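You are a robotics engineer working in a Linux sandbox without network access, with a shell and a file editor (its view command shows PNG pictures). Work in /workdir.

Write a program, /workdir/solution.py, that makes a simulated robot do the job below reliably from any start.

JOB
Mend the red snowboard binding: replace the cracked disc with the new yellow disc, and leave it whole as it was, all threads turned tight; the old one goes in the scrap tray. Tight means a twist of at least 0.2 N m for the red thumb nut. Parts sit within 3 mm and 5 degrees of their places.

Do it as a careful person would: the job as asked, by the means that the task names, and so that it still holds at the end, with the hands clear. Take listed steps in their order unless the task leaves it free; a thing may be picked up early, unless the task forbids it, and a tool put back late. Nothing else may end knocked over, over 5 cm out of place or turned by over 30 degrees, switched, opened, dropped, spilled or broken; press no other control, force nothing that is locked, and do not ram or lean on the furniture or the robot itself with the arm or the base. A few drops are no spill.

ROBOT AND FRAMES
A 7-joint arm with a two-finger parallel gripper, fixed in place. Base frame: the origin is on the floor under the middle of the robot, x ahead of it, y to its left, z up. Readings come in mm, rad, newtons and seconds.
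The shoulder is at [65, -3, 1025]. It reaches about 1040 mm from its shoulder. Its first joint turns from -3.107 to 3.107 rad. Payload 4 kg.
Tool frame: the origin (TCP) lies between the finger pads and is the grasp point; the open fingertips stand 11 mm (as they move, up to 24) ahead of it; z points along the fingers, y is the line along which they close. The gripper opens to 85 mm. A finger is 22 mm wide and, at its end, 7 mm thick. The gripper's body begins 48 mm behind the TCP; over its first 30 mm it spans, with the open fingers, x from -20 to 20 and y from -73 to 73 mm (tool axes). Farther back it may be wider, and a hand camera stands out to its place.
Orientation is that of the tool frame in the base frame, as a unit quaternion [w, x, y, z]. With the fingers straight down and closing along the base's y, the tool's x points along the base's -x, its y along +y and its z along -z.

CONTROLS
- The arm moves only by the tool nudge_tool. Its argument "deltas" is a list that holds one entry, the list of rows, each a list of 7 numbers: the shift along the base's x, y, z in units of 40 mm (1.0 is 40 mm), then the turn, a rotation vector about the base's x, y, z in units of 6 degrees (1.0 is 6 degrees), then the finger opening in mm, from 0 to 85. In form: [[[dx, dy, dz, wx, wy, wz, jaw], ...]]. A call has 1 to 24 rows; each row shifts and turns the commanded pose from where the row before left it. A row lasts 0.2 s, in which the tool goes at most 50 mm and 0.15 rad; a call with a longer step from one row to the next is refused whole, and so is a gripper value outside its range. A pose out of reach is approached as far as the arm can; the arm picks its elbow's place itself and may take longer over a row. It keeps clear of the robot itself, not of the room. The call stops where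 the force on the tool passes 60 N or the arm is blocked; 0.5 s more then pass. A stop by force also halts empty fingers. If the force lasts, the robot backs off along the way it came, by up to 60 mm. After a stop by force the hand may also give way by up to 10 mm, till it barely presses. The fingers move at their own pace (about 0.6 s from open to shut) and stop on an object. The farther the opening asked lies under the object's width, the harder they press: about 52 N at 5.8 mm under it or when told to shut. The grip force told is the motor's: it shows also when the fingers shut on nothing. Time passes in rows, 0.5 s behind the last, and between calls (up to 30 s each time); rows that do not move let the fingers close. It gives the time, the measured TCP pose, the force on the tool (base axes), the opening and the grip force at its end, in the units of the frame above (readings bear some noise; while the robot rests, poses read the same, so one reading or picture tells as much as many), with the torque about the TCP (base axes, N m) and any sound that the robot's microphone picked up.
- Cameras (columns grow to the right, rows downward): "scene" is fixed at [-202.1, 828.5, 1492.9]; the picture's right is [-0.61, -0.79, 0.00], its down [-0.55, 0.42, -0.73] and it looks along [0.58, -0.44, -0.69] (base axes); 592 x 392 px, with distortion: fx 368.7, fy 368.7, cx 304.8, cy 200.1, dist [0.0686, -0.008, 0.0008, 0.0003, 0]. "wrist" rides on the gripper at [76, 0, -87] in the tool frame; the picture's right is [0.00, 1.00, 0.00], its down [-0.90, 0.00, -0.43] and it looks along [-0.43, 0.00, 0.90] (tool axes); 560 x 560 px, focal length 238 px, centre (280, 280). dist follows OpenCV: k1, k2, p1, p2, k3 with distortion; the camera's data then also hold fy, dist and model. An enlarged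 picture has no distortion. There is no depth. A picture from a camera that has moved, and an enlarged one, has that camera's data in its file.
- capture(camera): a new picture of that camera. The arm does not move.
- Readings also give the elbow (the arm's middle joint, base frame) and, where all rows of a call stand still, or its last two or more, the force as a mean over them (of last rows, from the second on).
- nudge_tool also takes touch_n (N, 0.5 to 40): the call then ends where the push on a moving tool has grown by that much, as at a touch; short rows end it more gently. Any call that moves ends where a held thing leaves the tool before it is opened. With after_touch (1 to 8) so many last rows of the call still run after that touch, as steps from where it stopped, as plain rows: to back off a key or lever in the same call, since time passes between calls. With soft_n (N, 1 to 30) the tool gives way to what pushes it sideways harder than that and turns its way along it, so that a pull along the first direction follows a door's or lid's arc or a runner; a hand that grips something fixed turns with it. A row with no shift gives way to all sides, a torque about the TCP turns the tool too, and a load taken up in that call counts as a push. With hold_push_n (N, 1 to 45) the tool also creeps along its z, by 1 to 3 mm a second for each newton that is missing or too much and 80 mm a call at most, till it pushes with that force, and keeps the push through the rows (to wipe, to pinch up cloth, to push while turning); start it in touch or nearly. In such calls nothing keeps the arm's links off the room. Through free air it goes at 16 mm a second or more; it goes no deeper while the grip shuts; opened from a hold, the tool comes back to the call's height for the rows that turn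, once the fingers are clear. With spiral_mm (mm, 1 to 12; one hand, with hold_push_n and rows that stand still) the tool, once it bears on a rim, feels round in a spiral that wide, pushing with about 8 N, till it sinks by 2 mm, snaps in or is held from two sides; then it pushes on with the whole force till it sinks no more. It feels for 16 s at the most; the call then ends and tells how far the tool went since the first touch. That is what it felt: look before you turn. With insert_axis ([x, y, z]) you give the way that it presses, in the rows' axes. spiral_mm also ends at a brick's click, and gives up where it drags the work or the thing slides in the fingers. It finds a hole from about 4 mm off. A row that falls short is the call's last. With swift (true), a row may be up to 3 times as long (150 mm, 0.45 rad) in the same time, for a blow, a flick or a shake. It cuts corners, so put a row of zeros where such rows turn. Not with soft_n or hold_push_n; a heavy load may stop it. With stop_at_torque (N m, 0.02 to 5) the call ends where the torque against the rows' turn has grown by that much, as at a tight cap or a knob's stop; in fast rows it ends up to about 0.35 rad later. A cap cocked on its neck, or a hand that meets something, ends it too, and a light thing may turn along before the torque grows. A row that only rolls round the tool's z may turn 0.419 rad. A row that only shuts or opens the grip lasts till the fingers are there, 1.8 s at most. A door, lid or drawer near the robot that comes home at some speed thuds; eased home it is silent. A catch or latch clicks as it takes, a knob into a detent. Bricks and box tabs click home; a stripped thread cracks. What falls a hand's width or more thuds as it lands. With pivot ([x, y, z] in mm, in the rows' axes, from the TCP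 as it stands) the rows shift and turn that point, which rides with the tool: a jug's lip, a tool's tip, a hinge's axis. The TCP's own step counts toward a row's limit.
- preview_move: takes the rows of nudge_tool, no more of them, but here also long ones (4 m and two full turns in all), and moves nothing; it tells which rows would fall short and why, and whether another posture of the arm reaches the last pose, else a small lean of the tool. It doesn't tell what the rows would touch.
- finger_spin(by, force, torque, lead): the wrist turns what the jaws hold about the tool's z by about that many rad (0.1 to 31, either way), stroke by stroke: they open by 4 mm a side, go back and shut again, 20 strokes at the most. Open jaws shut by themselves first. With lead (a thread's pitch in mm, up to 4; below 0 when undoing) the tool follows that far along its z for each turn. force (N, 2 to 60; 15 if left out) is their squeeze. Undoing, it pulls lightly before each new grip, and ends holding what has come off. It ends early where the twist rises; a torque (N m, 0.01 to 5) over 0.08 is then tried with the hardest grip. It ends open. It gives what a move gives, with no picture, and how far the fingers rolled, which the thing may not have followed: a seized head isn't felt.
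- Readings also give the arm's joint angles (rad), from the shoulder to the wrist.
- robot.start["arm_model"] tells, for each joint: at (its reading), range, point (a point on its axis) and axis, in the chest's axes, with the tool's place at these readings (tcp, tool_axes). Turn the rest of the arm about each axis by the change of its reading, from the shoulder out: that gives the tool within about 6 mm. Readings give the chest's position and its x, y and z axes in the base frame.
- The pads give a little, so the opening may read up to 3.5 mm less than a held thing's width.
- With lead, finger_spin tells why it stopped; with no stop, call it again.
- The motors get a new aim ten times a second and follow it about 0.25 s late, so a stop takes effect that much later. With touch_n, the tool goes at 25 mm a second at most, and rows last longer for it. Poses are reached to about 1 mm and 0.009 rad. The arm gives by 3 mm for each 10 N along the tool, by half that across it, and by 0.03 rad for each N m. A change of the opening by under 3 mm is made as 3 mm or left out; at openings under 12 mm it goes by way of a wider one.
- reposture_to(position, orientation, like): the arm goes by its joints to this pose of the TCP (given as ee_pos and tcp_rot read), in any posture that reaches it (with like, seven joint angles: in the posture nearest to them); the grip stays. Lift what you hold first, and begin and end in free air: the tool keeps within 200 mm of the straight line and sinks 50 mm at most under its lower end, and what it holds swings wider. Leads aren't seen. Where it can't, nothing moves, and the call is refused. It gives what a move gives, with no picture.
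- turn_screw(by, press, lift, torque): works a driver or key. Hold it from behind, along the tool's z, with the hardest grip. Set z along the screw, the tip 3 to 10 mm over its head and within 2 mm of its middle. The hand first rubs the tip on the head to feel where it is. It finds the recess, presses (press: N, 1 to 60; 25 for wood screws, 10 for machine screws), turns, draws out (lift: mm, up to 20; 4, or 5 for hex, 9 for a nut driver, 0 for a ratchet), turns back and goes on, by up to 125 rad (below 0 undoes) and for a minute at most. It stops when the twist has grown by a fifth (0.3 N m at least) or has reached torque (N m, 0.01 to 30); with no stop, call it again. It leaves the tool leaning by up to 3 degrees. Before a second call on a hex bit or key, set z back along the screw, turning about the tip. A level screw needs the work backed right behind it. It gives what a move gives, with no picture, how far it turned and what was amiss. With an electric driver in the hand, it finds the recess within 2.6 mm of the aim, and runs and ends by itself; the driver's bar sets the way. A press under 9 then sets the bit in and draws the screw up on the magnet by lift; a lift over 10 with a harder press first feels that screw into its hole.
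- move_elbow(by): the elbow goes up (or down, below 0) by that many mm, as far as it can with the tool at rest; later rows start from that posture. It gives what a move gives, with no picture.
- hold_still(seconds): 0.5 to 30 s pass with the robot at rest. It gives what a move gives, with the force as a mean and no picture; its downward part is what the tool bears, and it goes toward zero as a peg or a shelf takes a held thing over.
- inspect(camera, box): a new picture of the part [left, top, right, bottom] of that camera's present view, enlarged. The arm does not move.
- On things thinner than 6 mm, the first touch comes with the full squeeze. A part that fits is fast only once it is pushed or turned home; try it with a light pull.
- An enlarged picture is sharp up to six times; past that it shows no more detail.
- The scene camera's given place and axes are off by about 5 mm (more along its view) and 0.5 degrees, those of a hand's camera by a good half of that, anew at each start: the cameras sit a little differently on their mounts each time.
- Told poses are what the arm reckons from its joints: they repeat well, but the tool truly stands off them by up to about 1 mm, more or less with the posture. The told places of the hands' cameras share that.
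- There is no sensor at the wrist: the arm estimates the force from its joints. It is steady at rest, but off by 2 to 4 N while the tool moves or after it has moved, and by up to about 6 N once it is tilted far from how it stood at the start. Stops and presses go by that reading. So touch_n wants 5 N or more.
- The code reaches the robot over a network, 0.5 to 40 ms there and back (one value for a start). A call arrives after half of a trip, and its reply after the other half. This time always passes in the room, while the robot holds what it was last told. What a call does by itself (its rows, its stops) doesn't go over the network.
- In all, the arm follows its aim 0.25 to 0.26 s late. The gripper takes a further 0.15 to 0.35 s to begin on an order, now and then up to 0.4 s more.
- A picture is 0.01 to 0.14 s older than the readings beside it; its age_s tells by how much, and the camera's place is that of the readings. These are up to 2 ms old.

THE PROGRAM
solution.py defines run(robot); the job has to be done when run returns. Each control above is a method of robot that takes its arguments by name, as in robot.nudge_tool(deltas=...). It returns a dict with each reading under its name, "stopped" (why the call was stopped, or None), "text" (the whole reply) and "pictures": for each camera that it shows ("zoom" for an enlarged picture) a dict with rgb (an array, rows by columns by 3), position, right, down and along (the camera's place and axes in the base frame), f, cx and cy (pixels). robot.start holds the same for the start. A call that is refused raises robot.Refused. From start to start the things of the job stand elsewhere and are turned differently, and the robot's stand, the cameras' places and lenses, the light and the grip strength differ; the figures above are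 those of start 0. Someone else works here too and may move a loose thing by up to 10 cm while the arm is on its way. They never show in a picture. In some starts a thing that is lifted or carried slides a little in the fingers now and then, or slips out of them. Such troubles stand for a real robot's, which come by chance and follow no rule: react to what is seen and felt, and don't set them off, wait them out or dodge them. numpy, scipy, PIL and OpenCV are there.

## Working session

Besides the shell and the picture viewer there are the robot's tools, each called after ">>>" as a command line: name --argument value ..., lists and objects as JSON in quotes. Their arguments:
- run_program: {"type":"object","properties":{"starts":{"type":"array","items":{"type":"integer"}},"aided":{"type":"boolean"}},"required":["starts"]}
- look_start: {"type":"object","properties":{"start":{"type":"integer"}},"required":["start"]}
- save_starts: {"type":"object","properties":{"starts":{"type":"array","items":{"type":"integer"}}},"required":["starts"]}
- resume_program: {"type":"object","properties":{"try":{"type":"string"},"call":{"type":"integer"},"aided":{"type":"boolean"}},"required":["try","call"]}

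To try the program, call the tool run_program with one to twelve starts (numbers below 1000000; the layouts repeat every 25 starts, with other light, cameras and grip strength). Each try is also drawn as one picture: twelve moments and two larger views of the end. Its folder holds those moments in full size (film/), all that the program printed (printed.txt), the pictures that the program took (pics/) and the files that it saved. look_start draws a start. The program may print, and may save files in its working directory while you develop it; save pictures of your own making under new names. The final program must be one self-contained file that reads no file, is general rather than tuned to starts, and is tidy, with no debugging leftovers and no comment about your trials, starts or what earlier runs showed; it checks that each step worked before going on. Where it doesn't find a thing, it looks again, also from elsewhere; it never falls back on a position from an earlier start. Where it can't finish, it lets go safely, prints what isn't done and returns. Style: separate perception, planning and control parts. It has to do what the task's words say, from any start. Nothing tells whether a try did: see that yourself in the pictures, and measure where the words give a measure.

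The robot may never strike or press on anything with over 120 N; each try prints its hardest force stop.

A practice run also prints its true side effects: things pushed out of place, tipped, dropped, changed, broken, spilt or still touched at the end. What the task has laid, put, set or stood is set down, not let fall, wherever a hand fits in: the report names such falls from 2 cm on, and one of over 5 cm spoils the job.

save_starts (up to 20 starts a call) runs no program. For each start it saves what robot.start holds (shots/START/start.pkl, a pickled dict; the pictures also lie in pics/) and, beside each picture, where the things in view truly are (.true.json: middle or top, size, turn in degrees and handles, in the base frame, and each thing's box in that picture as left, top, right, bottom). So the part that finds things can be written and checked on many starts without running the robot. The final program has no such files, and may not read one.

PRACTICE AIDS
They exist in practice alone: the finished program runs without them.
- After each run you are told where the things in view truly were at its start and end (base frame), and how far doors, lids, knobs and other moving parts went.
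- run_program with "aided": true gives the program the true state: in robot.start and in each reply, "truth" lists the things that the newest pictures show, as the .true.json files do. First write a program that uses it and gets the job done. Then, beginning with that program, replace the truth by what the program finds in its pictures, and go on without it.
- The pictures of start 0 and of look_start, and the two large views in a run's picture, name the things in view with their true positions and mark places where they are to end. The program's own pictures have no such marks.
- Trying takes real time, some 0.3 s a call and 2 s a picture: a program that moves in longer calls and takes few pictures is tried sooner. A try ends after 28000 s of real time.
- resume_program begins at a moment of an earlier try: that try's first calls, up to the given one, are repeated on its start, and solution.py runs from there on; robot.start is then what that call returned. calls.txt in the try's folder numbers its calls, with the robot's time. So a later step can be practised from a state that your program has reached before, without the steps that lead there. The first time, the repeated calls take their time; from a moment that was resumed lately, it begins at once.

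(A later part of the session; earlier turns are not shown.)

```bash
cd /workdir; grep -v -E 'move_elbow|fingers rolled' runs/038_start223/log.txt | cut -c1-190 | head -130
```

```text
[0] spots 001 [[344.0, 403.0, 838.0], [287.0, 834.0, 838.0]]
[8] recognise 002 [10.  0. 68.] [ 9.2 -1.5 8.8][ 0. -0.  0.7] 0.95 8s
[22] calibrate 003 [-0.6 -0.4 -0.7][-0. -0.  0.1] 0.95 post [-473.  -70.  254.] z 771.37 
[29]    ! stopped in row 12: F touch
[29] feel 22.1 p=[   0.9 -119.3   24.6] l=[-0.  0.] f=-91 F=[-1. -1.  1.] w=0.0
[30] calibrate 004 [0. 0. 0.1][-0. -0. -0.] 0.95 post [-473.  -70.  254.] z 771.47 
[30] find_tray
[38]  spots 005 [[-60.0, 390.0, -10.0], [296.0, 222.0, -10.0], [280.0, 48.0, -10.0], [301.0, 391.0, -10.0]]
[40]  recognise 006 [-60. 390. -10.] [-73. 400. -31.9][-0. -0.2 90. ] 0.97 16s
[40] tray [-73. 400. -31.9][-0. -0.2 90. ] 
[40] search yellow disc
[45]  spots 007 [[95.0, 347.0, -10.0]]
[53]  recognise 008 [ 95. 347. -10.] [ 95.6 344.6 -31.8][ 0.1  0.1 -87.6] 0.96 24s
[53] found [ 95.6 344.6 -32.4][ 0.1  0.1 -87.6] 
[53] bring strap
[74]   feel 0.2 p=[-34.7   0.2  89.9] l=[0. 0.] f=90 F=[ 1. -0.  2.] w=62.0
[77]  take True cost 7 p=[-34.9   0.2  90. ] l=[0. 0.] f=90 F=[ 1. -0.  2.] w=43.7 goal [ 105. -160.  -18.2][0. 0. 0.]
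[77]   in-hand 009 moved [ 0.9 -0.1 0.1][ 0.1 -0.9 0. ] 0.95
[80]     ! heard: pop
[80]    in-hand 010 moved [-0. -0. -0.][-0.1 -0.  0. ] 0.96
[80]     load [ 0.4 -0.1 18.3][-0. -0.1 -0. ] 
[86]    in-hand 011 moved [-0.3 0.  3.4][ 0.4 0.3 -0.2] 0.96
[86]     load [ 104.3 -159.9  8.5][0.4 0.5 0.2] 
[88]   feel 0.3 p=[  70.  -159.7   83.3] l=[-0. -0.] f=90 F=[0. 1. 0.] w=43.7
[90]      ! stopped in row 4: F touch
[90]   feel 6.2 p=[  70.2 -159.6   75.5] l=[-0. -0.] f=90 F=[0. 0. 0.] w=43.7
[90]    in-hand 012 moved [-0. -0. 0.][-0.  0.1 -0. ] 0.95
[90]     load [ 105.2 -159.9 -18. ][ 0.2 -0.2 -0.3] 
[93]   let go p=[  69.1 -159.4  121. ] l=[-0. -0.] f=90 F=[-0.  1. -0.] w=62.4
[94]   confirm strap 013 True 0.93 moved [0.3 0.2] [ 105.1 -159.8 -18.1][ 0.1 0.1 -0.2] 
[94] bring highback
[98]   sag 24 [ 14.  44. -37.  78.   1.  61.  65.] p=[ 84.5 -54.2 153.4] l=[23. -5.] f=62 F=[ 1. -1. -1.] w=30.4
[105]   feel 0.5 p=[ 89.  -36.6 112.1] l=[24. -4.] f=62 F=[1. 1. 0.] w=30.4
[107]  take True cost 7 p=[ 89.  -37.2 112.1] l=[24. -4.] f=62 F=[ 1. -1. -2.] w=5.9 goal [-152.7 -160.  -35.5][0. 0. 0.]
[108]   in-hand 014 moved [-0.3 0.1 -0.5][0.1 0. 0.1] 0.91
[110]     ! heard: pop
[111]    in-hand 015 moved [-0.  0.  0.7][ 0.2 -0.1 -0.1] 0.92
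[111]     load [-0.9 1.2 18.8][0.1 0.3 0.2] 
[114]      ! stopped in row 9: the held thing left the tool
[114]   EXC in travel Slipped() p=[  -5.2 -135.6  174.2] l=[24. -4.] f=62 F=[ 2.  0. -1.] w=0.0
[116]  let go p=[  -9.1 -153.4  215.5] l=[24. -4.] f=62 F=[-1.  0. -2.] w=30.0
[116]  search highback
[120]   spots 016 [[-9.0, -124.0, -10.0], [253.0, -161.0, -10.0], [275.0, 159.0, -10.0]]
[129]   recognise 017 [  -8. -123.    5.] [ 68.6 -178.7 -73.4][ -0.  0. 143.] 0.11 10s
[129]   recognise 018 [  -8. -123.    5.] [-80.2 -74.3 84.2][ 28.3 76.5 -27.3] 0.95 11s
[129]   recognise 019 [  -8. -123.    5.] [-80.2 -74.3 84.2][ 28.3 76.5 -27.3] 0.95 8s
[129]  found [-80.2 -74.3 84.2][ 28.3 76.5 -27.3] 
[129]  STOPOVER highback [-80.2 -74.3 84.2][ 28.3 76.5 -27.3] -> ('[-12.9 -35.3 83.2][ 68.2 56.7 -75.8]', '[ 27. -62.5 42.6][161.8  0.  78.9]', 2) 13s
[129]  make_room highback
[129]   bring strap
[164]     sag 29 [ 16.  47. -40.  76.  30.  68.  77.] p=[  71.4 -158.6  116.8] l=[-0. -0.] f=90 F=[1. 1. 1.] w=62.0
[165]     confirm strap 020 False 0.0 moved [4.1 7. ] [ 102.3 -167.2 -18.1][ 0.1 0.1 -7.2] 
[165]     search strap
[170]      spots 021 [[253.0, -163.0, -10.0], [270.0, 163.0, -10.0]]
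[187]      recognise 022 [ 253. -163.  -10.] [ 291.1 -151.5 -119.2][ 0. -0.1 5.8] 0.16 11s
[187]      recognise 023 [ 253. -163.  -10.] [ 321.5 -149.  -62.4][ 105.6  11.6 -132.9] 0.68 10s
[187]      recognise 024 [ 253. -163.  -10.] [ 321.5 -149.  -62.4][ 105.6  11.6 -132.9] 0.68 12s
[234]      recognise 025 [270. 163. -10.] [325.2 119.8 31.8][ 0.  -0.2 -79.5] 0.04 15s
[234]      recognise 026 [270. 163. -10.] [254.5 102.9 70. ][-44.4 62.9 -53.8] 0.08 16s
[234]      recognise 027 [270. 163. -10.] [243.5 121.9 96.2][-32.5 74.1 -65.1] 0.13 8s
[269]      spots 028 [[254.0, -164.0, -10.0], [266.0, 163.0, -10.0]]
[273]      spots 029 [[254.0, -159.0, -10.0], [336.0, 382.0, -10.0], [273.0, 155.0, -10.0]]
[281]      recognise 030 [336. 382. -10.] [277. 355.9 -5.6][ 0.  0. 151.7] 0.04 8s
[281]      recognise 031 [336. 382. -10.] [262.8 369.8 -14.2][56.4 61. 63. ] 0.12 11s
[281]      recognise 032 [336. 382. -10.] [272.6 368.6 -43.8][62.1 57.5 66.7] 0.12 10s
[316]      spots 033 [[252.0, -162.0, -10.0]]
[323]      UNTANGLED [28. 16. -0. 77.  0. 26. -0.] p=[ 198.6 -275.2  497.8] l=[-18. -59.] f=-17 F=[-4. -2. -1.] w=85.0
[327]      spots 034 [[253.0, -168.0, -10.0]]
[332]      spots 035 [[260.0, -162.0, -10.0], [328.0, 360.0, -10.0], [268.0, 146.0, -10.0]]
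[346]      recognise 036 [268. 146. -10.] [370.6 160.9 40.1][ 0.1 0.2 61.1] 0.0 7s
[346]      recognise 037 [268. 146. -10.] [324.  82.2 122.2][-81.1 -6.5 -23.7] 0.14 11s
[346]      recognise 038 [268. 146. -10.] [321.  84.5 100.6][-67.9 -0.5 -28.1] 0.08 8s
[389]      recognise 039 [328. 360. -10.] [344.3 379.8 -45. ][ 0. -0. 97.1] 0.07 11s
[389]      recognise 040 [328. 360. -10.] [357.7 276.9  3.9][ 67.3 -100.5 -75. ] 0.19 16s
[389]      recognise 041 [328. 360. -10.] [282.1 296.2 -43. ][-51.3 54.7 -89.6] 0.12 12s
[423]      spots 042 [[245.0, -96.0, -10.0], [280.0, 147.0, -10.0]]
[430]      sag 20 [  8.  55. -30.  66. -19.  52.  85.] p=[ 203.  -153.2  129.3] l=[ 32. -24.] f=53 F=[-1. -1. -3.] w=85.0
[442]      recognise 043 [245. -96. -10.] [ 297.6 -167.5 -110.8][-0.  0. 34.7] 0.17 11s
[442]      recognise 044 [245. -96. -10.] [ 337.1 -144.3  4.6][ 7.7 -76.2 11.5] 0.75 11s
[442]      recognise 045 [245. -96. -10.] [ 337.1 -144.3  4.7][ 7.7 -76.2 11.5] 0.75 8s
[442]     found [ 337.1 -144.3  4.6][ 7.7 -76.2 11.5] 
[442]    take False cost 8 p=[165.2  23.6 121.8] l=[-54. -35.] f=-57 F=[-1. -2.  1.] w=85.0 goal [ 17.4 104.8 -18.2][ 0.  0. -60.]
[442]    STOPOVER strap [ 337.1 -144.3  4.6][ 7.7 -76.2 11.5] -> ('[ 14.5 189.  39.2][ 47.4 -65.9 61.7]', '[-15.3 59.2 55.8][-142.8  -7.7  96.3]', 10) 9s
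[477]     confirm strap 046 False 0.43 moved [0.7 0.5] [ 337.3 -144.9  4.4][ 7.9 -76.5 11.1] 
[477]     search strap
[480]      spots 047 [[256.0, -163.0, -10.0]]
[498]      recognise 048 [ 256. -163.  -10.] [ 221.8 -158.7 -118. ][  0.1  0.1 -177.3] 0.14 11s
[498]      recognise 049 [ 256. -163.  -10.] [ 321.5 -148.8 -62.1][ 105.6  11.6 -132.9] 0.69 9s
[498]      recognise 050 [ 256. -163.  -10.] [ 321.5 -148.8 -62.1][ 105.7  11.6 -132.9] 0.69 6s
[533]      spots 051 [[253.0, -164.0, -10.0], [267.0, 162.0, -10.0]]
[547]      recognise 052 [267. 162. -10.] [296.2 194.2 32.8][ 0.1 -0. 122.6] 0.05 7s
[547]      recognise 053 [267. 162. -10.] [248.7 207.2 93.6][ -17.8  68.3 -142.7] 0.19 10s
[547]      recognise 054 [267. 162. -10.] [269.6 223.9 56.4][ 54.6 -44.4 136.9] 0.08 6s
[581]      spots 055 [[254.0, -159.0, -10.0], [273.0, 154.0, -10.0], [336.0, 380.0, -10.0]]
[589]      recognise 056 [336. 380. -10.] [303. 320.  34.4][ -0.2  0. -60.3] 0.04 10s
[589]      recognise 057 [336. 380. -10.] [252.2 373.2  4.2][ -6.6 104.5 -107.5] 0.13 9s
[589]      recognise 058 [336. 380. -10.] [360. 394.4  4.2][ 90.2 -10.8 21.5] 0.11 6s
[622]      spots 059 [[260.0, -163.0, -10.0], [328.0, 359.0, -10.0], [268.0, 145.0, -10.0]]
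[626]      sag 23 [ 95.  61.  38.  53.   7.  58. -76.] p=[213.  190.9 129.5] l=[-25. -32.] f=-39 F=[-3. -2.  1.] w=85.0
[635]      recognise 060 [268. 145. -10.] [371. 162.  40.1][ 0.1 0.1 62.3] 0.0 7s
[635]      recognise 061 [268. 145. -10.] [301. 109.3 158.5][-98.9 -6.3 -34.3] 0.19 10s
[635]      recognise 062 [268. 145. -10.] [360.4 198.2 99. ][ 78.9 -26.2 15.1] 0.08 6s
[677]      recognise 063 [328. 359. -10.] [341.1 379.5 -47.1][-0.1 -0. 96. ] 0.07 9s
[677]      recognise 064 [328. 359. -10.] [355. 274.2  0.8][ 65.2 -102.2 -77.8] 0.21 9s
[677]      recognise 065 [328. 359. -10.] [283.5 321.8 -59.4][ -28.9  67.5 -106. ] 0.13 6s
[713]      spots 066 [[252.0, -168.0, -10.0]]
[722]      spots 067 [[251.0, -161.0, -10.0], [-48.0, 6.0, -10.0]]
[728]      UNTANGLED [28. 16. -1. 76. -0. 26.  1.] p=[ 198.8 -276.4  498.1] l=[-18. -59.] f=-17 F=[-3. -1. -1.] w=85.0
[738]      recognise 068 [-52. -20.  39.] [ -13.4 -124.  33.9][ 0.  -0. -77.7] 0.04 7s
[738]      recognise 069 [-52. -20.  39.] [-61.3 -24.7 111.6][ -6.4 -107.4 128.6] 0.16 10s
[738]      recognise 070 [-52. -20.  39.] [ 7. -42.8 98.8][81. -3.6 -8.8] 0.12 9s
[772]      spots 071 [[245.0, -97.0, -10.0], [279.0, 146.0, -10.0]]
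[777]      sag 24 [  7.  56. -33.  66. -16.  52.  83.] p=[ 202.8 -152.5  130.7] l=[ 33. -24.] f=53 F=[-1. -1. -3.] w=85.0
[789]      recognise 072 [245. -97. -10.] [ 240. -205.2 -107.6][ -0.   0. -145.6] 0.16 7s
[789]      recognise 073 [245. -97. -10.] [ 337.4 -144.   4.5][ 7.4 -76.2 11.6] 0.76 9s
[789]      recognise 074 [245. -97. -10.] [ 337.4 -144.   4.5][ 7.5 -76.2 11.6] 0.76 6s
[789]     found [ 337.4 -144.   4.5][ 7.4 -76.2 11.6] 
[831]     feel 0.8 p=[267.8 -99.8   1.5] l=[ 4. -7.] f=21 F=[-1. -0.  1.] w=21.8
[833]    take True cost 10 p=[267.7 -99.7   1.5] l=[ 4. -7.] f=21 F=[-1. -0.  0.] w=6.2 goal [ 14.5 189.  39.2][ 47.4 -65.9 61.7]
[835]      in-hand 075 moved [-5.2 0.3 1. ][-3.8 6.1 0.7] 0.56
[835]       load [ 331.2 -147.4  24.4][ 4.9 -83.1 11.9] 
[850]      in-hand 076 moved [-1.5 -0.4 2.5][-0.9 -0.8 -0.8] 0.57
[850]       load [ 12.3 189.  68.5][ 47.1 -65.8 63.3] 
[860]     feel 1.2 p=[-58.5 157.   47.9] l=[4. 5.] f=81 F=[ 1. -0. -0.] w=6.2
[861]     feel 1.2 p=[-57.8 157.   35.2] l=[4. 5.] f=81 F=[0. 1. 3.] w=6.2
[862]      in-hand 077 moved [-5.  0.2 7.7][-3. -2.4 -2.2] 0.58
[862]       load [ 11.6 187.1 28.7][ 45.1 -66.1 66.6] 
[871]     feel 1.6 p=[-56.3 160.4  57.3] l=[7. 8.] f=79 F=[ 1.  1. -2.] w=6.2
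[873]     feel 0.8 p=[-55.9 160.7  42.7] l=[7. 8.] f=79 F=[2. 0. 1.] w=6.2
[873]      in-hand 078 moved [-1.  3.  8.5][-3.5 0.9 0.5] 0.66
```

View /workdir/runs/038_start223/film.png

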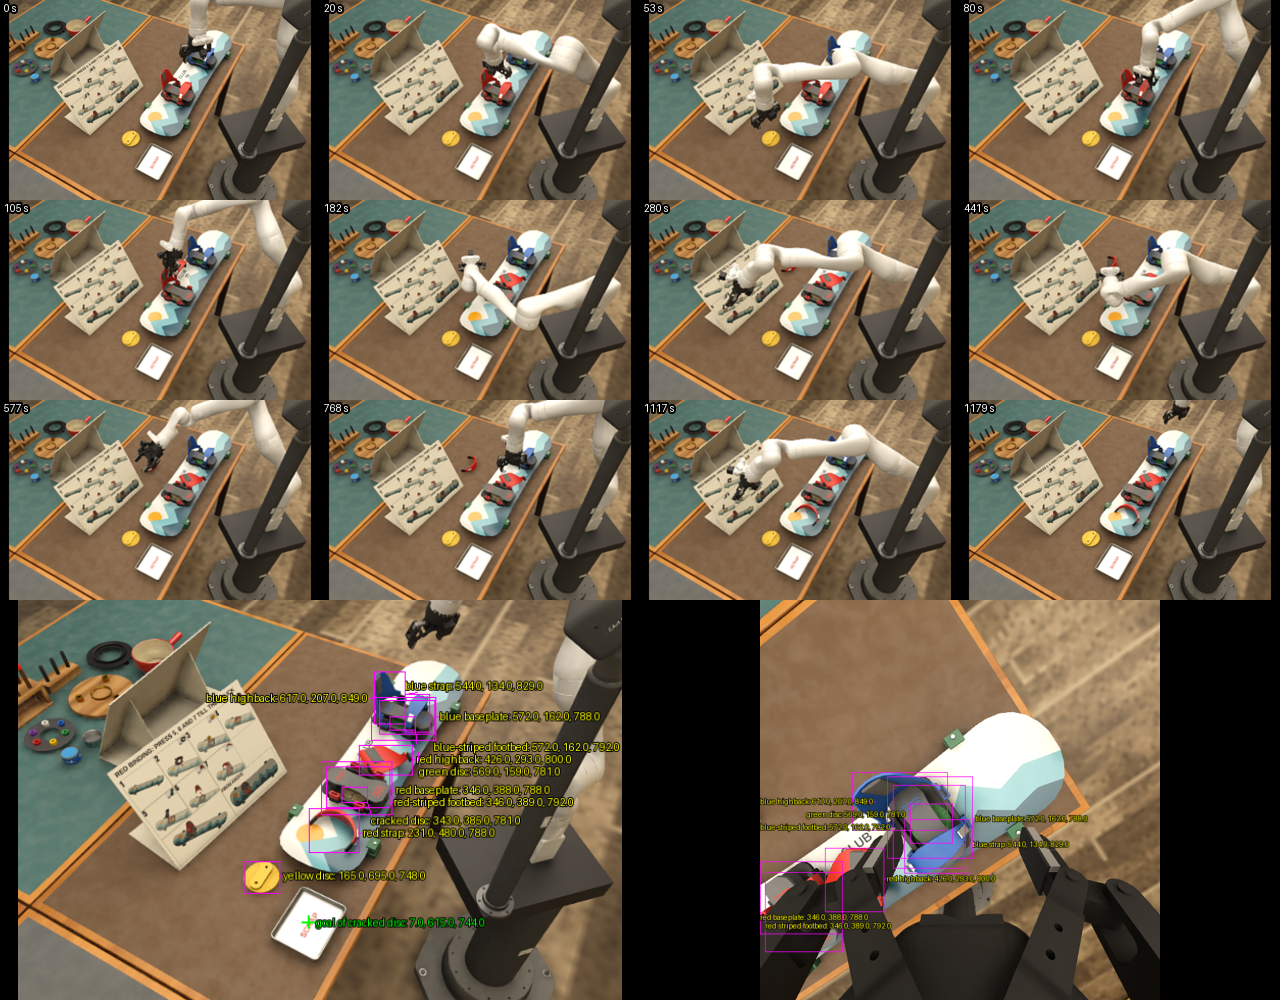

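```bash
cd /workdir; grep -v -E 'move_elbow|fingers rolled' runs/038_start223/log.txt | cut -c1-190 | sed -n '131,175p'; cat src/c_parts.py; cat src/b_mesh.py
```

```text
[873]       load [ 16.4 186.8 29.6][ 45.1 -69.3 62.8] 
[883]     feel 1.9 p=[-57.6 160.5  66.1] l=[ 6. 11.] f=80 F=[ 1.  2. -1.] w=6.2
[884]     feel 1.7 p=[-57.9 161.1  51.8] l=[ 6. 11.] f=80 F=[0. 2. 1.] w=6.2
[885]      in-hand 079 moved [3.2 0.2 1.5][-0.6 -0.2 1.5] 0.81
[885]       load [ 14.5 189.9 32.8][ 45.8 -66.3 61.1] 
[888]     let go p=[-49.1 155.9  96.1] l=[ 6. 11.] f=80 F=[ 1. -0. -1.] w=21.8
[889]     confirm strap 080 False 0.32 moved [21.2  4.8] [ 2.4 210.3 39.3][ 50.5 -64.5 65.7] 
[893]     confirm strap 081 False 0.55 moved [19.8  3.3] [ 3.6 208.3 38.1][ 49.5 -64.2 64.3] 
[893]     search strap
[896]      spots 082 [[-26.0, 125.0, -10.0], [275.0, 149.0, -10.0]]
[905]      recognise 083 [-24. 125.   5.] [-27.5 94.6 -68.1][  0.   0.1 -106.3] 0.27 8s
[905]      recognise 084 [-24. 125.   5.] [ 3.9 207.4 37.9][ 50.7 -64.7 62.9] 0.58 7s
[905]      recognise 085 [-24. 125.   5.] [ 3.9 207.4 37.9][ 50.8 -64.7 62.9] 0.58 6s
[946]      recognise 086 [275. 149. -10.] [341.  91.4 31.2][ -0.  0. -124.] 0.15 7s
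[946]      recognise 087 [275. 149. -10.] [244.7 203.2 102.5][ -20.6  76.9 -135. ] 0.18 8s
[946]      recognise 088 [275. 149. -10.] [300.5 224.9 129.5][65.7 1.8 37.6] 0.18 6s
[980]      spots 089 [[-5.0, 120.0, -10.0], [278.0, 147.0, -10.0]]
[988]      sag 20 [ 94.  35.  43.  88. -21.  62. -36.] p=[  9.3 111.  160.7] l=[-3. -5.] f=-32 F=[ 1.  1. -0.] w=85.0
[989]      recognise 090 [ -8. 123.   5.] [ -6. 160.4 -69. ][ 0. -0.1 83.5] 0.26 8s
[989]      recognise 091 [ -8. 123.   5.] [ 3.9 207.3 38. ][ 50.8 -64.9 62.9] 0.56 5s
[989]      recognise 092 [ -8. 123.   5.] [ -0.3 192.8 -29.9][ 68.9 54. -86.4] 0.56 6s
[1022]      spots 093 [[-21.0, 133.0, -10.0], [336.0, 381.0, -10.0], [274.0, 154.0, -10.0]]
[1027]      sag 24 [104.  70.  44.  37.   4.  51. -64.] p=[226.9 399.8 151.7] l=[-10. -50.] f=-11 F=[-4. -2. -1.] w=85.0
[1031]      recognise 094 [336. 381. -10.] [310.7 310.4  6.3][ -0.  -0. -54.1] 0.04 8s
[1031]      recognise 095 [336. 381. -10.] [365. 287.5 23.6][ 73.4 -96.7 -60.6] 0.13 9s
[1031]      recognise 096 [336. 381. -10.] [249.4 371.8 45.5][49.9 60.2 75.5] 0.08 7s
[1064]      spots 097 [[-15.0, 112.0, -10.0], [327.0, 361.0, -10.0], [268.0, 146.0, -10.0]]
[1073]      recognise 098 [327. 361. -10.] [343.2 378.9 -52. ][ 0.1 0.1 96.6] 0.07 7s
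[1073]      recognise 099 [327. 361. -10.] [378.1 331.9  3.1][-87.4 -50.  36. ] 0.17 8s
[1073]      recognise 100 [327. 361. -10.] [300.8 395.2 -44.8][80.3 34.5 46.2] 0.14 6s
[1105]      spots 101 [[273.0, 136.0, -10.0], [333.0, 335.0, -10.0]]
[1118]      recognise 102 [333. 335. -10.] [328.3 380.1 -51.8][-0. -0. 92.8] 0.07 7s
[1118]      recognise 103 [333. 335. -10.] [376.5 361.1 26.2][-87.2 -76.2 49.3] 0.16 9s
[1118]      recognise 104 [333. 335. -10.] [253.3 384.6 43.2][59.3 48.6 64.4] 0.09 7s
[1154]      spots 105 [[-16.0, 152.0, -10.0]]
[1160]      UNTANGLED [28. 16.  0. 76. -1. 26.  1.] p=[ 199.2 -276.6  498.5] l=[-18. -59.] f=-17 F=[-4. -2. -1.] w=85.0
[1163]      spots 106 [[267.0, 162.0, -10.0]]
[1170]      spots 107 [[336.0, 320.0, -10.0]]
[1178]      spots 108 []
[1178]      make_room strap
[1178]     EXC in search Trouble('the strap is nowhere to be found') p=[  -6.8 -394.3  248.3] l=[-12. -17.] f=-35 F=[-2.  2. -1.] w=85.0
def mirrored(rows):
    """A series of points from the plane y = 0 outward, completed by its mirror image."""
    rows = np.array(rows, float)
    return np.vstack([rows[:0:-1] * (1, -1, 1), rows])


TABLE, BOARD_SIDE = -32.0, 97.0
STRAP_X, HIGHBACK_X, SOCKET_Y = -34.8, 39.3, 62.5
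FLANGE_BOTTOM, FLANGE_TOP, BAR_TOP, FOOTBED_TOP = 5.3, 7.7, 17.0, 33.9
STUD_X, NUT_RADIUS, NUT_HEIGHT, PITCH = 25.0, 12.1, 10.0, 1.0
WALL = 3.9
HIGHBACK_FOOT = mirrored([(90.4, 0, 35.5), (89.4, 12.7, 35.5), (86.7, 25.8, 35.5), (81.8, 37.8, 35.5),
                          (75.7, 47.9, 35.5), (68.2, 55.7, 35.5), (58.8, 61.8, 35.5), (46.8, 64.2, 35.5)])
HIGHBACK_RIM = mirrored([(106.4, 0, 136.6), (105.2, 12.7, 136.6), (101.8, 24.7, 136.2), (94.5, 36.7, 128.4),
                         (83.9, 47.1, 105.9), (68.4, 57.4, 67.8), (62.4, 60.5, 58.2), (45.8, 64.7, 55.8)])


def tabs(x):
    return [block(x, side * SOCKET_Y, 8.8, 1.8, 18.2, 44.2, DARK) for side in (-1, 1)]


def baseplate_mesh():
    solids = [prism(rounded(4.2, 0, 90.4, 52.3, 21.2, 4), 0, 5, DARK)]
    for side in (-1, 1):
        solids.append(block(2.2, side * 53.8, 61.5, 5.7, 5, 17, DARK))
        for x in (STRAP_X, HIGHBACK_X):
            solids += [block(x, side * SOCKET_Y, 13.8, 6.3, 17.8, 32.8, RED),
                       block(x, side * SOCKET_Y, 9.7, 2.6, 31.8, 32.85, SLOT),
                       block(x, side * SOCKET_Y, 13.8, 6.3, 5, 17.8, DARK)]
    for x in (-64.2, 68.2):
        solids.append(turned(x, ((5, 4), (10.6, 4), (14, 1.9)), RED, 3))
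    return Mesh(solids)


def highback_mesh():
    foot, rim = HIGHBACK_FOOT, HIGHBACK_RIM
    out = WALL * unit(np.cross(np.gradient(foot, axis=0), (0, 0, 1)))
    cushion = block(-2.05, 0, 2.05, 15.2, 0, 58.3, GREY, shift(92.3, 0, 74.3) @ rot_y(9.2))
    return Mesh([loft(np.stack([foot, rim, rim - out, foot - out], 1), RED), cushion] + tabs(HIGHBACK_X))


def strap_mesh():
    knots = mirrored([(22.2, 0, 93.9), (21.2, 16.5, 92.4), (18.8, 31.8, 87.8), (15.6, 44.6, 80.6),
                      (12.5, 54.9, 70.9), (9.5, 62.2, 57.5), (8.7, 64.5, 44.3)])
    edge = CubicSpline(np.arange(13), knots)(np.linspace(0, 12, 25))
    half, arch = edge * (1, 0, 0), edge * (0, 1, 1) + (STRAP_X, 0, 0)
    inward = 7.1 * unit(np.cross(np.gradient(arch, axis=0), (1, 0, 0)))
    band = loft(np.stack([arch - half, arch + half, arch + half + inward, arch - half + inward], 1), RED)
    buckles = [block(0, 0, 6.8, 11.3, -2.3, 2.3, METAL, shift(STRAP_X, side * 55.9, 73.9) @ rot_x(-side * 49.1))
               for side in (-1, 1)]
    return Mesh([band] + buckles + tabs(STRAP_X))


def footbed_mesh():
    widths = [(-83.4, 23.6), (-69.4, 37.6), (-44.8, 37.7), (-14.5, 26.8), (30, 26.8), (59.1, 30.4), (82.2, 27.8),
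              (92.8, 12.6)]
    sole = loft([[(x, -y, 28.9), (x, y, 28.9), (x, y, FOOTBED_TOP), (x, -y, FOOTBED_TOP)] for x, y in widths], GREY)
    stripes = [block(x, 0, 1.6, 20.1, 33, 34, RED) for x in (-68.3, -60.3, -52.3, 51.8, 59.8)]
    return Mesh([sole, block(-67, 0, 13.6, 21.8, 5, 28.9, GREY), block(68.3, 0, 12.8, 21.7, 5, 28.9, GREY)] + stripes)


def disc_mesh(material):
    holes = [prism(circle(side * STUD_X, 3.4, 3), BAR_TOP - 1, BAR_TOP + 0.15, DARK) for side in (-1, 1)]
    return Mesh([prism(circle(0, 43.9, 10), FLANGE_BOTTOM, FLANGE_TOP, material),
                 prism(circle(0, 38), 0.5, FLANGE_BOTTOM, material),
                 prism(rounded(0, 0, 40.4, 15.3, 15.3), FLANGE_TOP, BAR_TOP + 0.1, material)] + holes)


def nut_mesh():
    bore = prism(circle(0, 3.2, 3), -0.05, NUT_HEIGHT + 0.05, SLOT)
    return Mesh([turned(0, ((0, 11.2), (1, NUT_RADIUS), (9, NUT_RADIUS), (NUT_HEIGHT, 11.7)), RED), bore])


def studs_mesh():
    return Mesh([prism(circle(side * STUD_X, 2.6, 3), 0, 23, METAL) for side in (-1, 1)])


def tray_mesh():
    """The tray with its walls drawn in, since only its brim makes a sharp outline."""
    foot, brim, lip, floor = (np.insert(rounded(0, 0, 75 - inset, 62.5 - inset, radius, 3), 2, z, axis=1)
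                              for inset, radius, z in ((15, 4, 0), (0, 12, 23.5), (3, 9, 23.5), (14, 4, 4)))
    sections = np.stack([foot, brim, lip, floor], 1)
    return Mesh([loft([foot, floor], PALE), loft(sections[:7], PALE), loft(sections[[6, 7, 8, 9, 10, 11, 0]], PALE)])


def bench_mesh():
    """The snowboard with its painted sun, its clamps and the blue binding."""
    nose = np.array([(0, 0, 98.5), (160, 0, 100), (345, 0, 110), (380, 5, 109), (410, 14, 98), (435, 24, 68),
                     (452, 36, 15)])
    sections = np.vstack([nose[:0:-1] * (-1, 1, 1), nose]) - (160, 0, 0)
    solids = [loft([[(-x, y, z - 10), (x, y, z - 10), (x, y, z), (-x, y, z)] for y, z, x in sections], DECK),
              prism(circle(0, 38), -1, 0.3, SUN, shift(44, 190, 3.5) @ rot_x(5.3))]
    for mesh in (baseplate_mesh(), footbed_mesh(), highback_mesh(), strap_mesh()):
        solids += [(points - (0, 320, 0), faces, DECK) for points, faces, _ in mesh.solids]
    return Mesh(solids + [block(x, y, 16, 18, TABLE, 12, DECK) for x in (-116, 116) for y in (141, -461)])


def ground(points):
    """The height of the board or the table under these points."""
    return np.where((np.abs(points[:, 0]) < BOARD_SIDE) & (points[:, 1] < 240), 0, TABLE)


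def tip_reach(jaw):
    """How far the fingertips stand ahead of the TCP at this opening."""
    return 11 + 57.15 * (np.sqrt(1 - (jaw / 114.3 - 0.094) ** 2) - 0.76)


@lru_cache(maxsize=None)
def hand_mesh(jaw, spare=0):
    """The gripper at this opening in the tool frame, with some mm to spare all round."""
    y, z = jaw / 2, tip_reach(jaw)
    solids = [block(0, 0, 23 + spare, 39 + spare, -100, spare - 48, HAND)]
    links = [(z - 10 + 4 * spare, 8, y + 6, y + 9 + 3 * spare), (z - 28, 14, y + 5, y + 21),
             (z - 38, 20, y + 4, y + 32), (-62, 20, min(y + 4, 5), max(y + 34, 60)), (-100, 20, 5, 73)]
    for side in (-1, 1):
        solids.append(block(0, side * (y + 3.5 + spare / 2), 11 + spare, 3.5 + spare, z - 38, z + spare, HAND))
        solids.append(loft([[(i * (x + spare), side * edge, h) for i, edge in
                             ((-1, inner), (1, inner), (1, outer + 2 * spare), (-1, outer + 2 * spare))]
                            for h, x, inner, outer in links], HAND))
    return Mesh(solids)


def wrist_mesh():
    """The camera and the arm's last links, in the tool frame."""
    return Mesh([block(50, 0, 50, 46, -130, -72, HAND), prism(circle(0, 50, 3), -360, -80, HAND)])
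# ================================================================ shapes of the parts

OPEN_AIR, RED, YELLOW, BEIGE, PALE, DARK, GREY, METAL, SLOT, DECK, SUN, HAND = range(12)


class Mesh:
    """Closed triangle surfaces with a material for each triangle, and their edges."""

    def __init__(self, solids):
        self.solids = solids
        points, faces, materials = [], [], []
        count = 0
        for solid_points, solid_faces, material in solids:
            points.append(solid_points)
            faces.append(solid_faces + count)
            materials.append(np.full(len(solid_faces), material))
            count += len(solid_points)
        self.points = np.vstack(points)
        self.faces = np.vstack(faces)
        self.materials = np.concatenate(materials)
        sides = np.sort(self.faces[:, [0, 1, 1, 2, 2, 0]].reshape(-1, 2), axis=1)
        order = np.lexsort(sides.T)
        self.edges = sides[order[::2]]
        self.edge_faces = order.reshape(-1, 2) // 3
        self.middle = (self.points.min(0) + self.points.max(0)) / 2
        self.radius = float(np.linalg.norm(self.points - self.middle, axis=1).max())

    @cached_property
    def cloud(self):
        """Points all over the surface, about 3 mm apart."""
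        points = []
        for a, b, c in self.points[self.faces[self.materials != SUN]]:
            u, v = (np.linspace(0, 1, int(length(side) / 2.5) + 2) for side in (b - a, c - a))
            u, v = np.meshgrid(u, v)
            points += [a + np.outer(u[u + v <= 1], b - a) + np.outer(v[u + v <= 1], c - a),
                       np.linspace(b, c, int(length(c - b) / 2.5) + 2)]
        points = np.vstack(points)
        cells = np.round(points / 2.5).astype(np.int64) @ (1, 1 << 12, 1 << 24)
        return points[np.unique(cells, return_index=True)[1]]


def joined(bodies):
    """One mesh made of several placed ones."""
    return Mesh([(apply(pose, points), faces, material)
                 for mesh, pose in bodies for points, faces, material in mesh.solids])


def loft(rings, material):
    """The solid through a series of convex rings with equally many corners."""
    rings = np.asarray(rings, float)
    count, corners = rings.shape[:2]
    index = np.arange(count * corners).reshape(count, corners)
    after = np.roll(index, -1, axis=1)
    faces = [np.stack([index[:-1], after[:-1], after[1:]], -1).reshape(-1, 3),
             np.stack([index[:-1], after[1:], index[1:]], -1).reshape(-1, 3)]
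    for k in range(1, corners - 1):
        faces.append([index[0, [0, k + 1, k]], index[-1, [0, k, k + 1]]])
    faces = np.vstack(faces)
    points = rings.reshape(-1, 3)
    if np.linalg.det(points[faces]).sum() < 0:
        faces = faces[:, ::-1]
    return points, faces, material


def prism(outline, bottom, top, material, pose=np.eye(4)):
    return loft([apply(pose, [(x, y, z) for x, y in outline]) for z in (bottom, top)], material)


def block(x, y, half_x, half_y, bottom, top, material, pose=np.eye(4)):
    outline = [(x + i * half_x, y + j * half_y) for i, j in ((-1, -1), (1, -1), (1, 1), (-1, 1))]
    return prism(outline, bottom, top, material, pose)


def turned(x, profile, material, steps=6):
    """A round solid with an upright axis; the profile lists heights and radii."""
    return loft([[(u, v, z) for u, v in circle(x, radius, steps)] for z, radius in profile], material)


def rounded(x, y, half_x, half_y, radius, steps=6):
    """Outline of a rectangle with round corners."""
    outline = []
    for quarter, (i, j) in enumerate(((1, 1), (-1, 1), (-1, -1), (1, -1))):
        for angle in np.radians(90 * quarter + 90 * (np.arange(steps) + 0.5) / steps):
            outline.append((x + i * (half_x - radius) + radius * np.cos(angle),
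                            y + j * (half_y - radius) + radius * np.sin(angle)))
    return outline


def circle(x, radius, steps=6):
    return rounded(x, 0, radius, radius, radius, steps)
```

```bash
cd /workdir/runs/038_start223; python3 -c "
import cv2,glob,numpy as np
fs=[glob.glob(f'{k:03d}_*.jpg')[0] for k in (23,44,84,81)]
ims=[cv2.imread(f) for f in fs]; print(fs,[i.shape for i in ims])
W=np.zeros((1120,2240,3),np.uint8)
for k,i in enumerate(ims): W[(k//2)*560:(k//2)*560+i.shape[0],(k%2)*1120:(k%2)*1120+i.shape[1]]=i
cv2.imwrite('/workdir/pics/m.png',cv2.resize(W,None,fx=.8,fy=.8,interpolation=cv2.INTER_AREA))"
```

```text
['023_rec.jpg', '044_rec.jpg', '084_rec.jpg', '081_conf.jpg'] [(560, 1120, 3), (560, 1120, 3), (560, 1120, 3), (560, 560, 3)]
```

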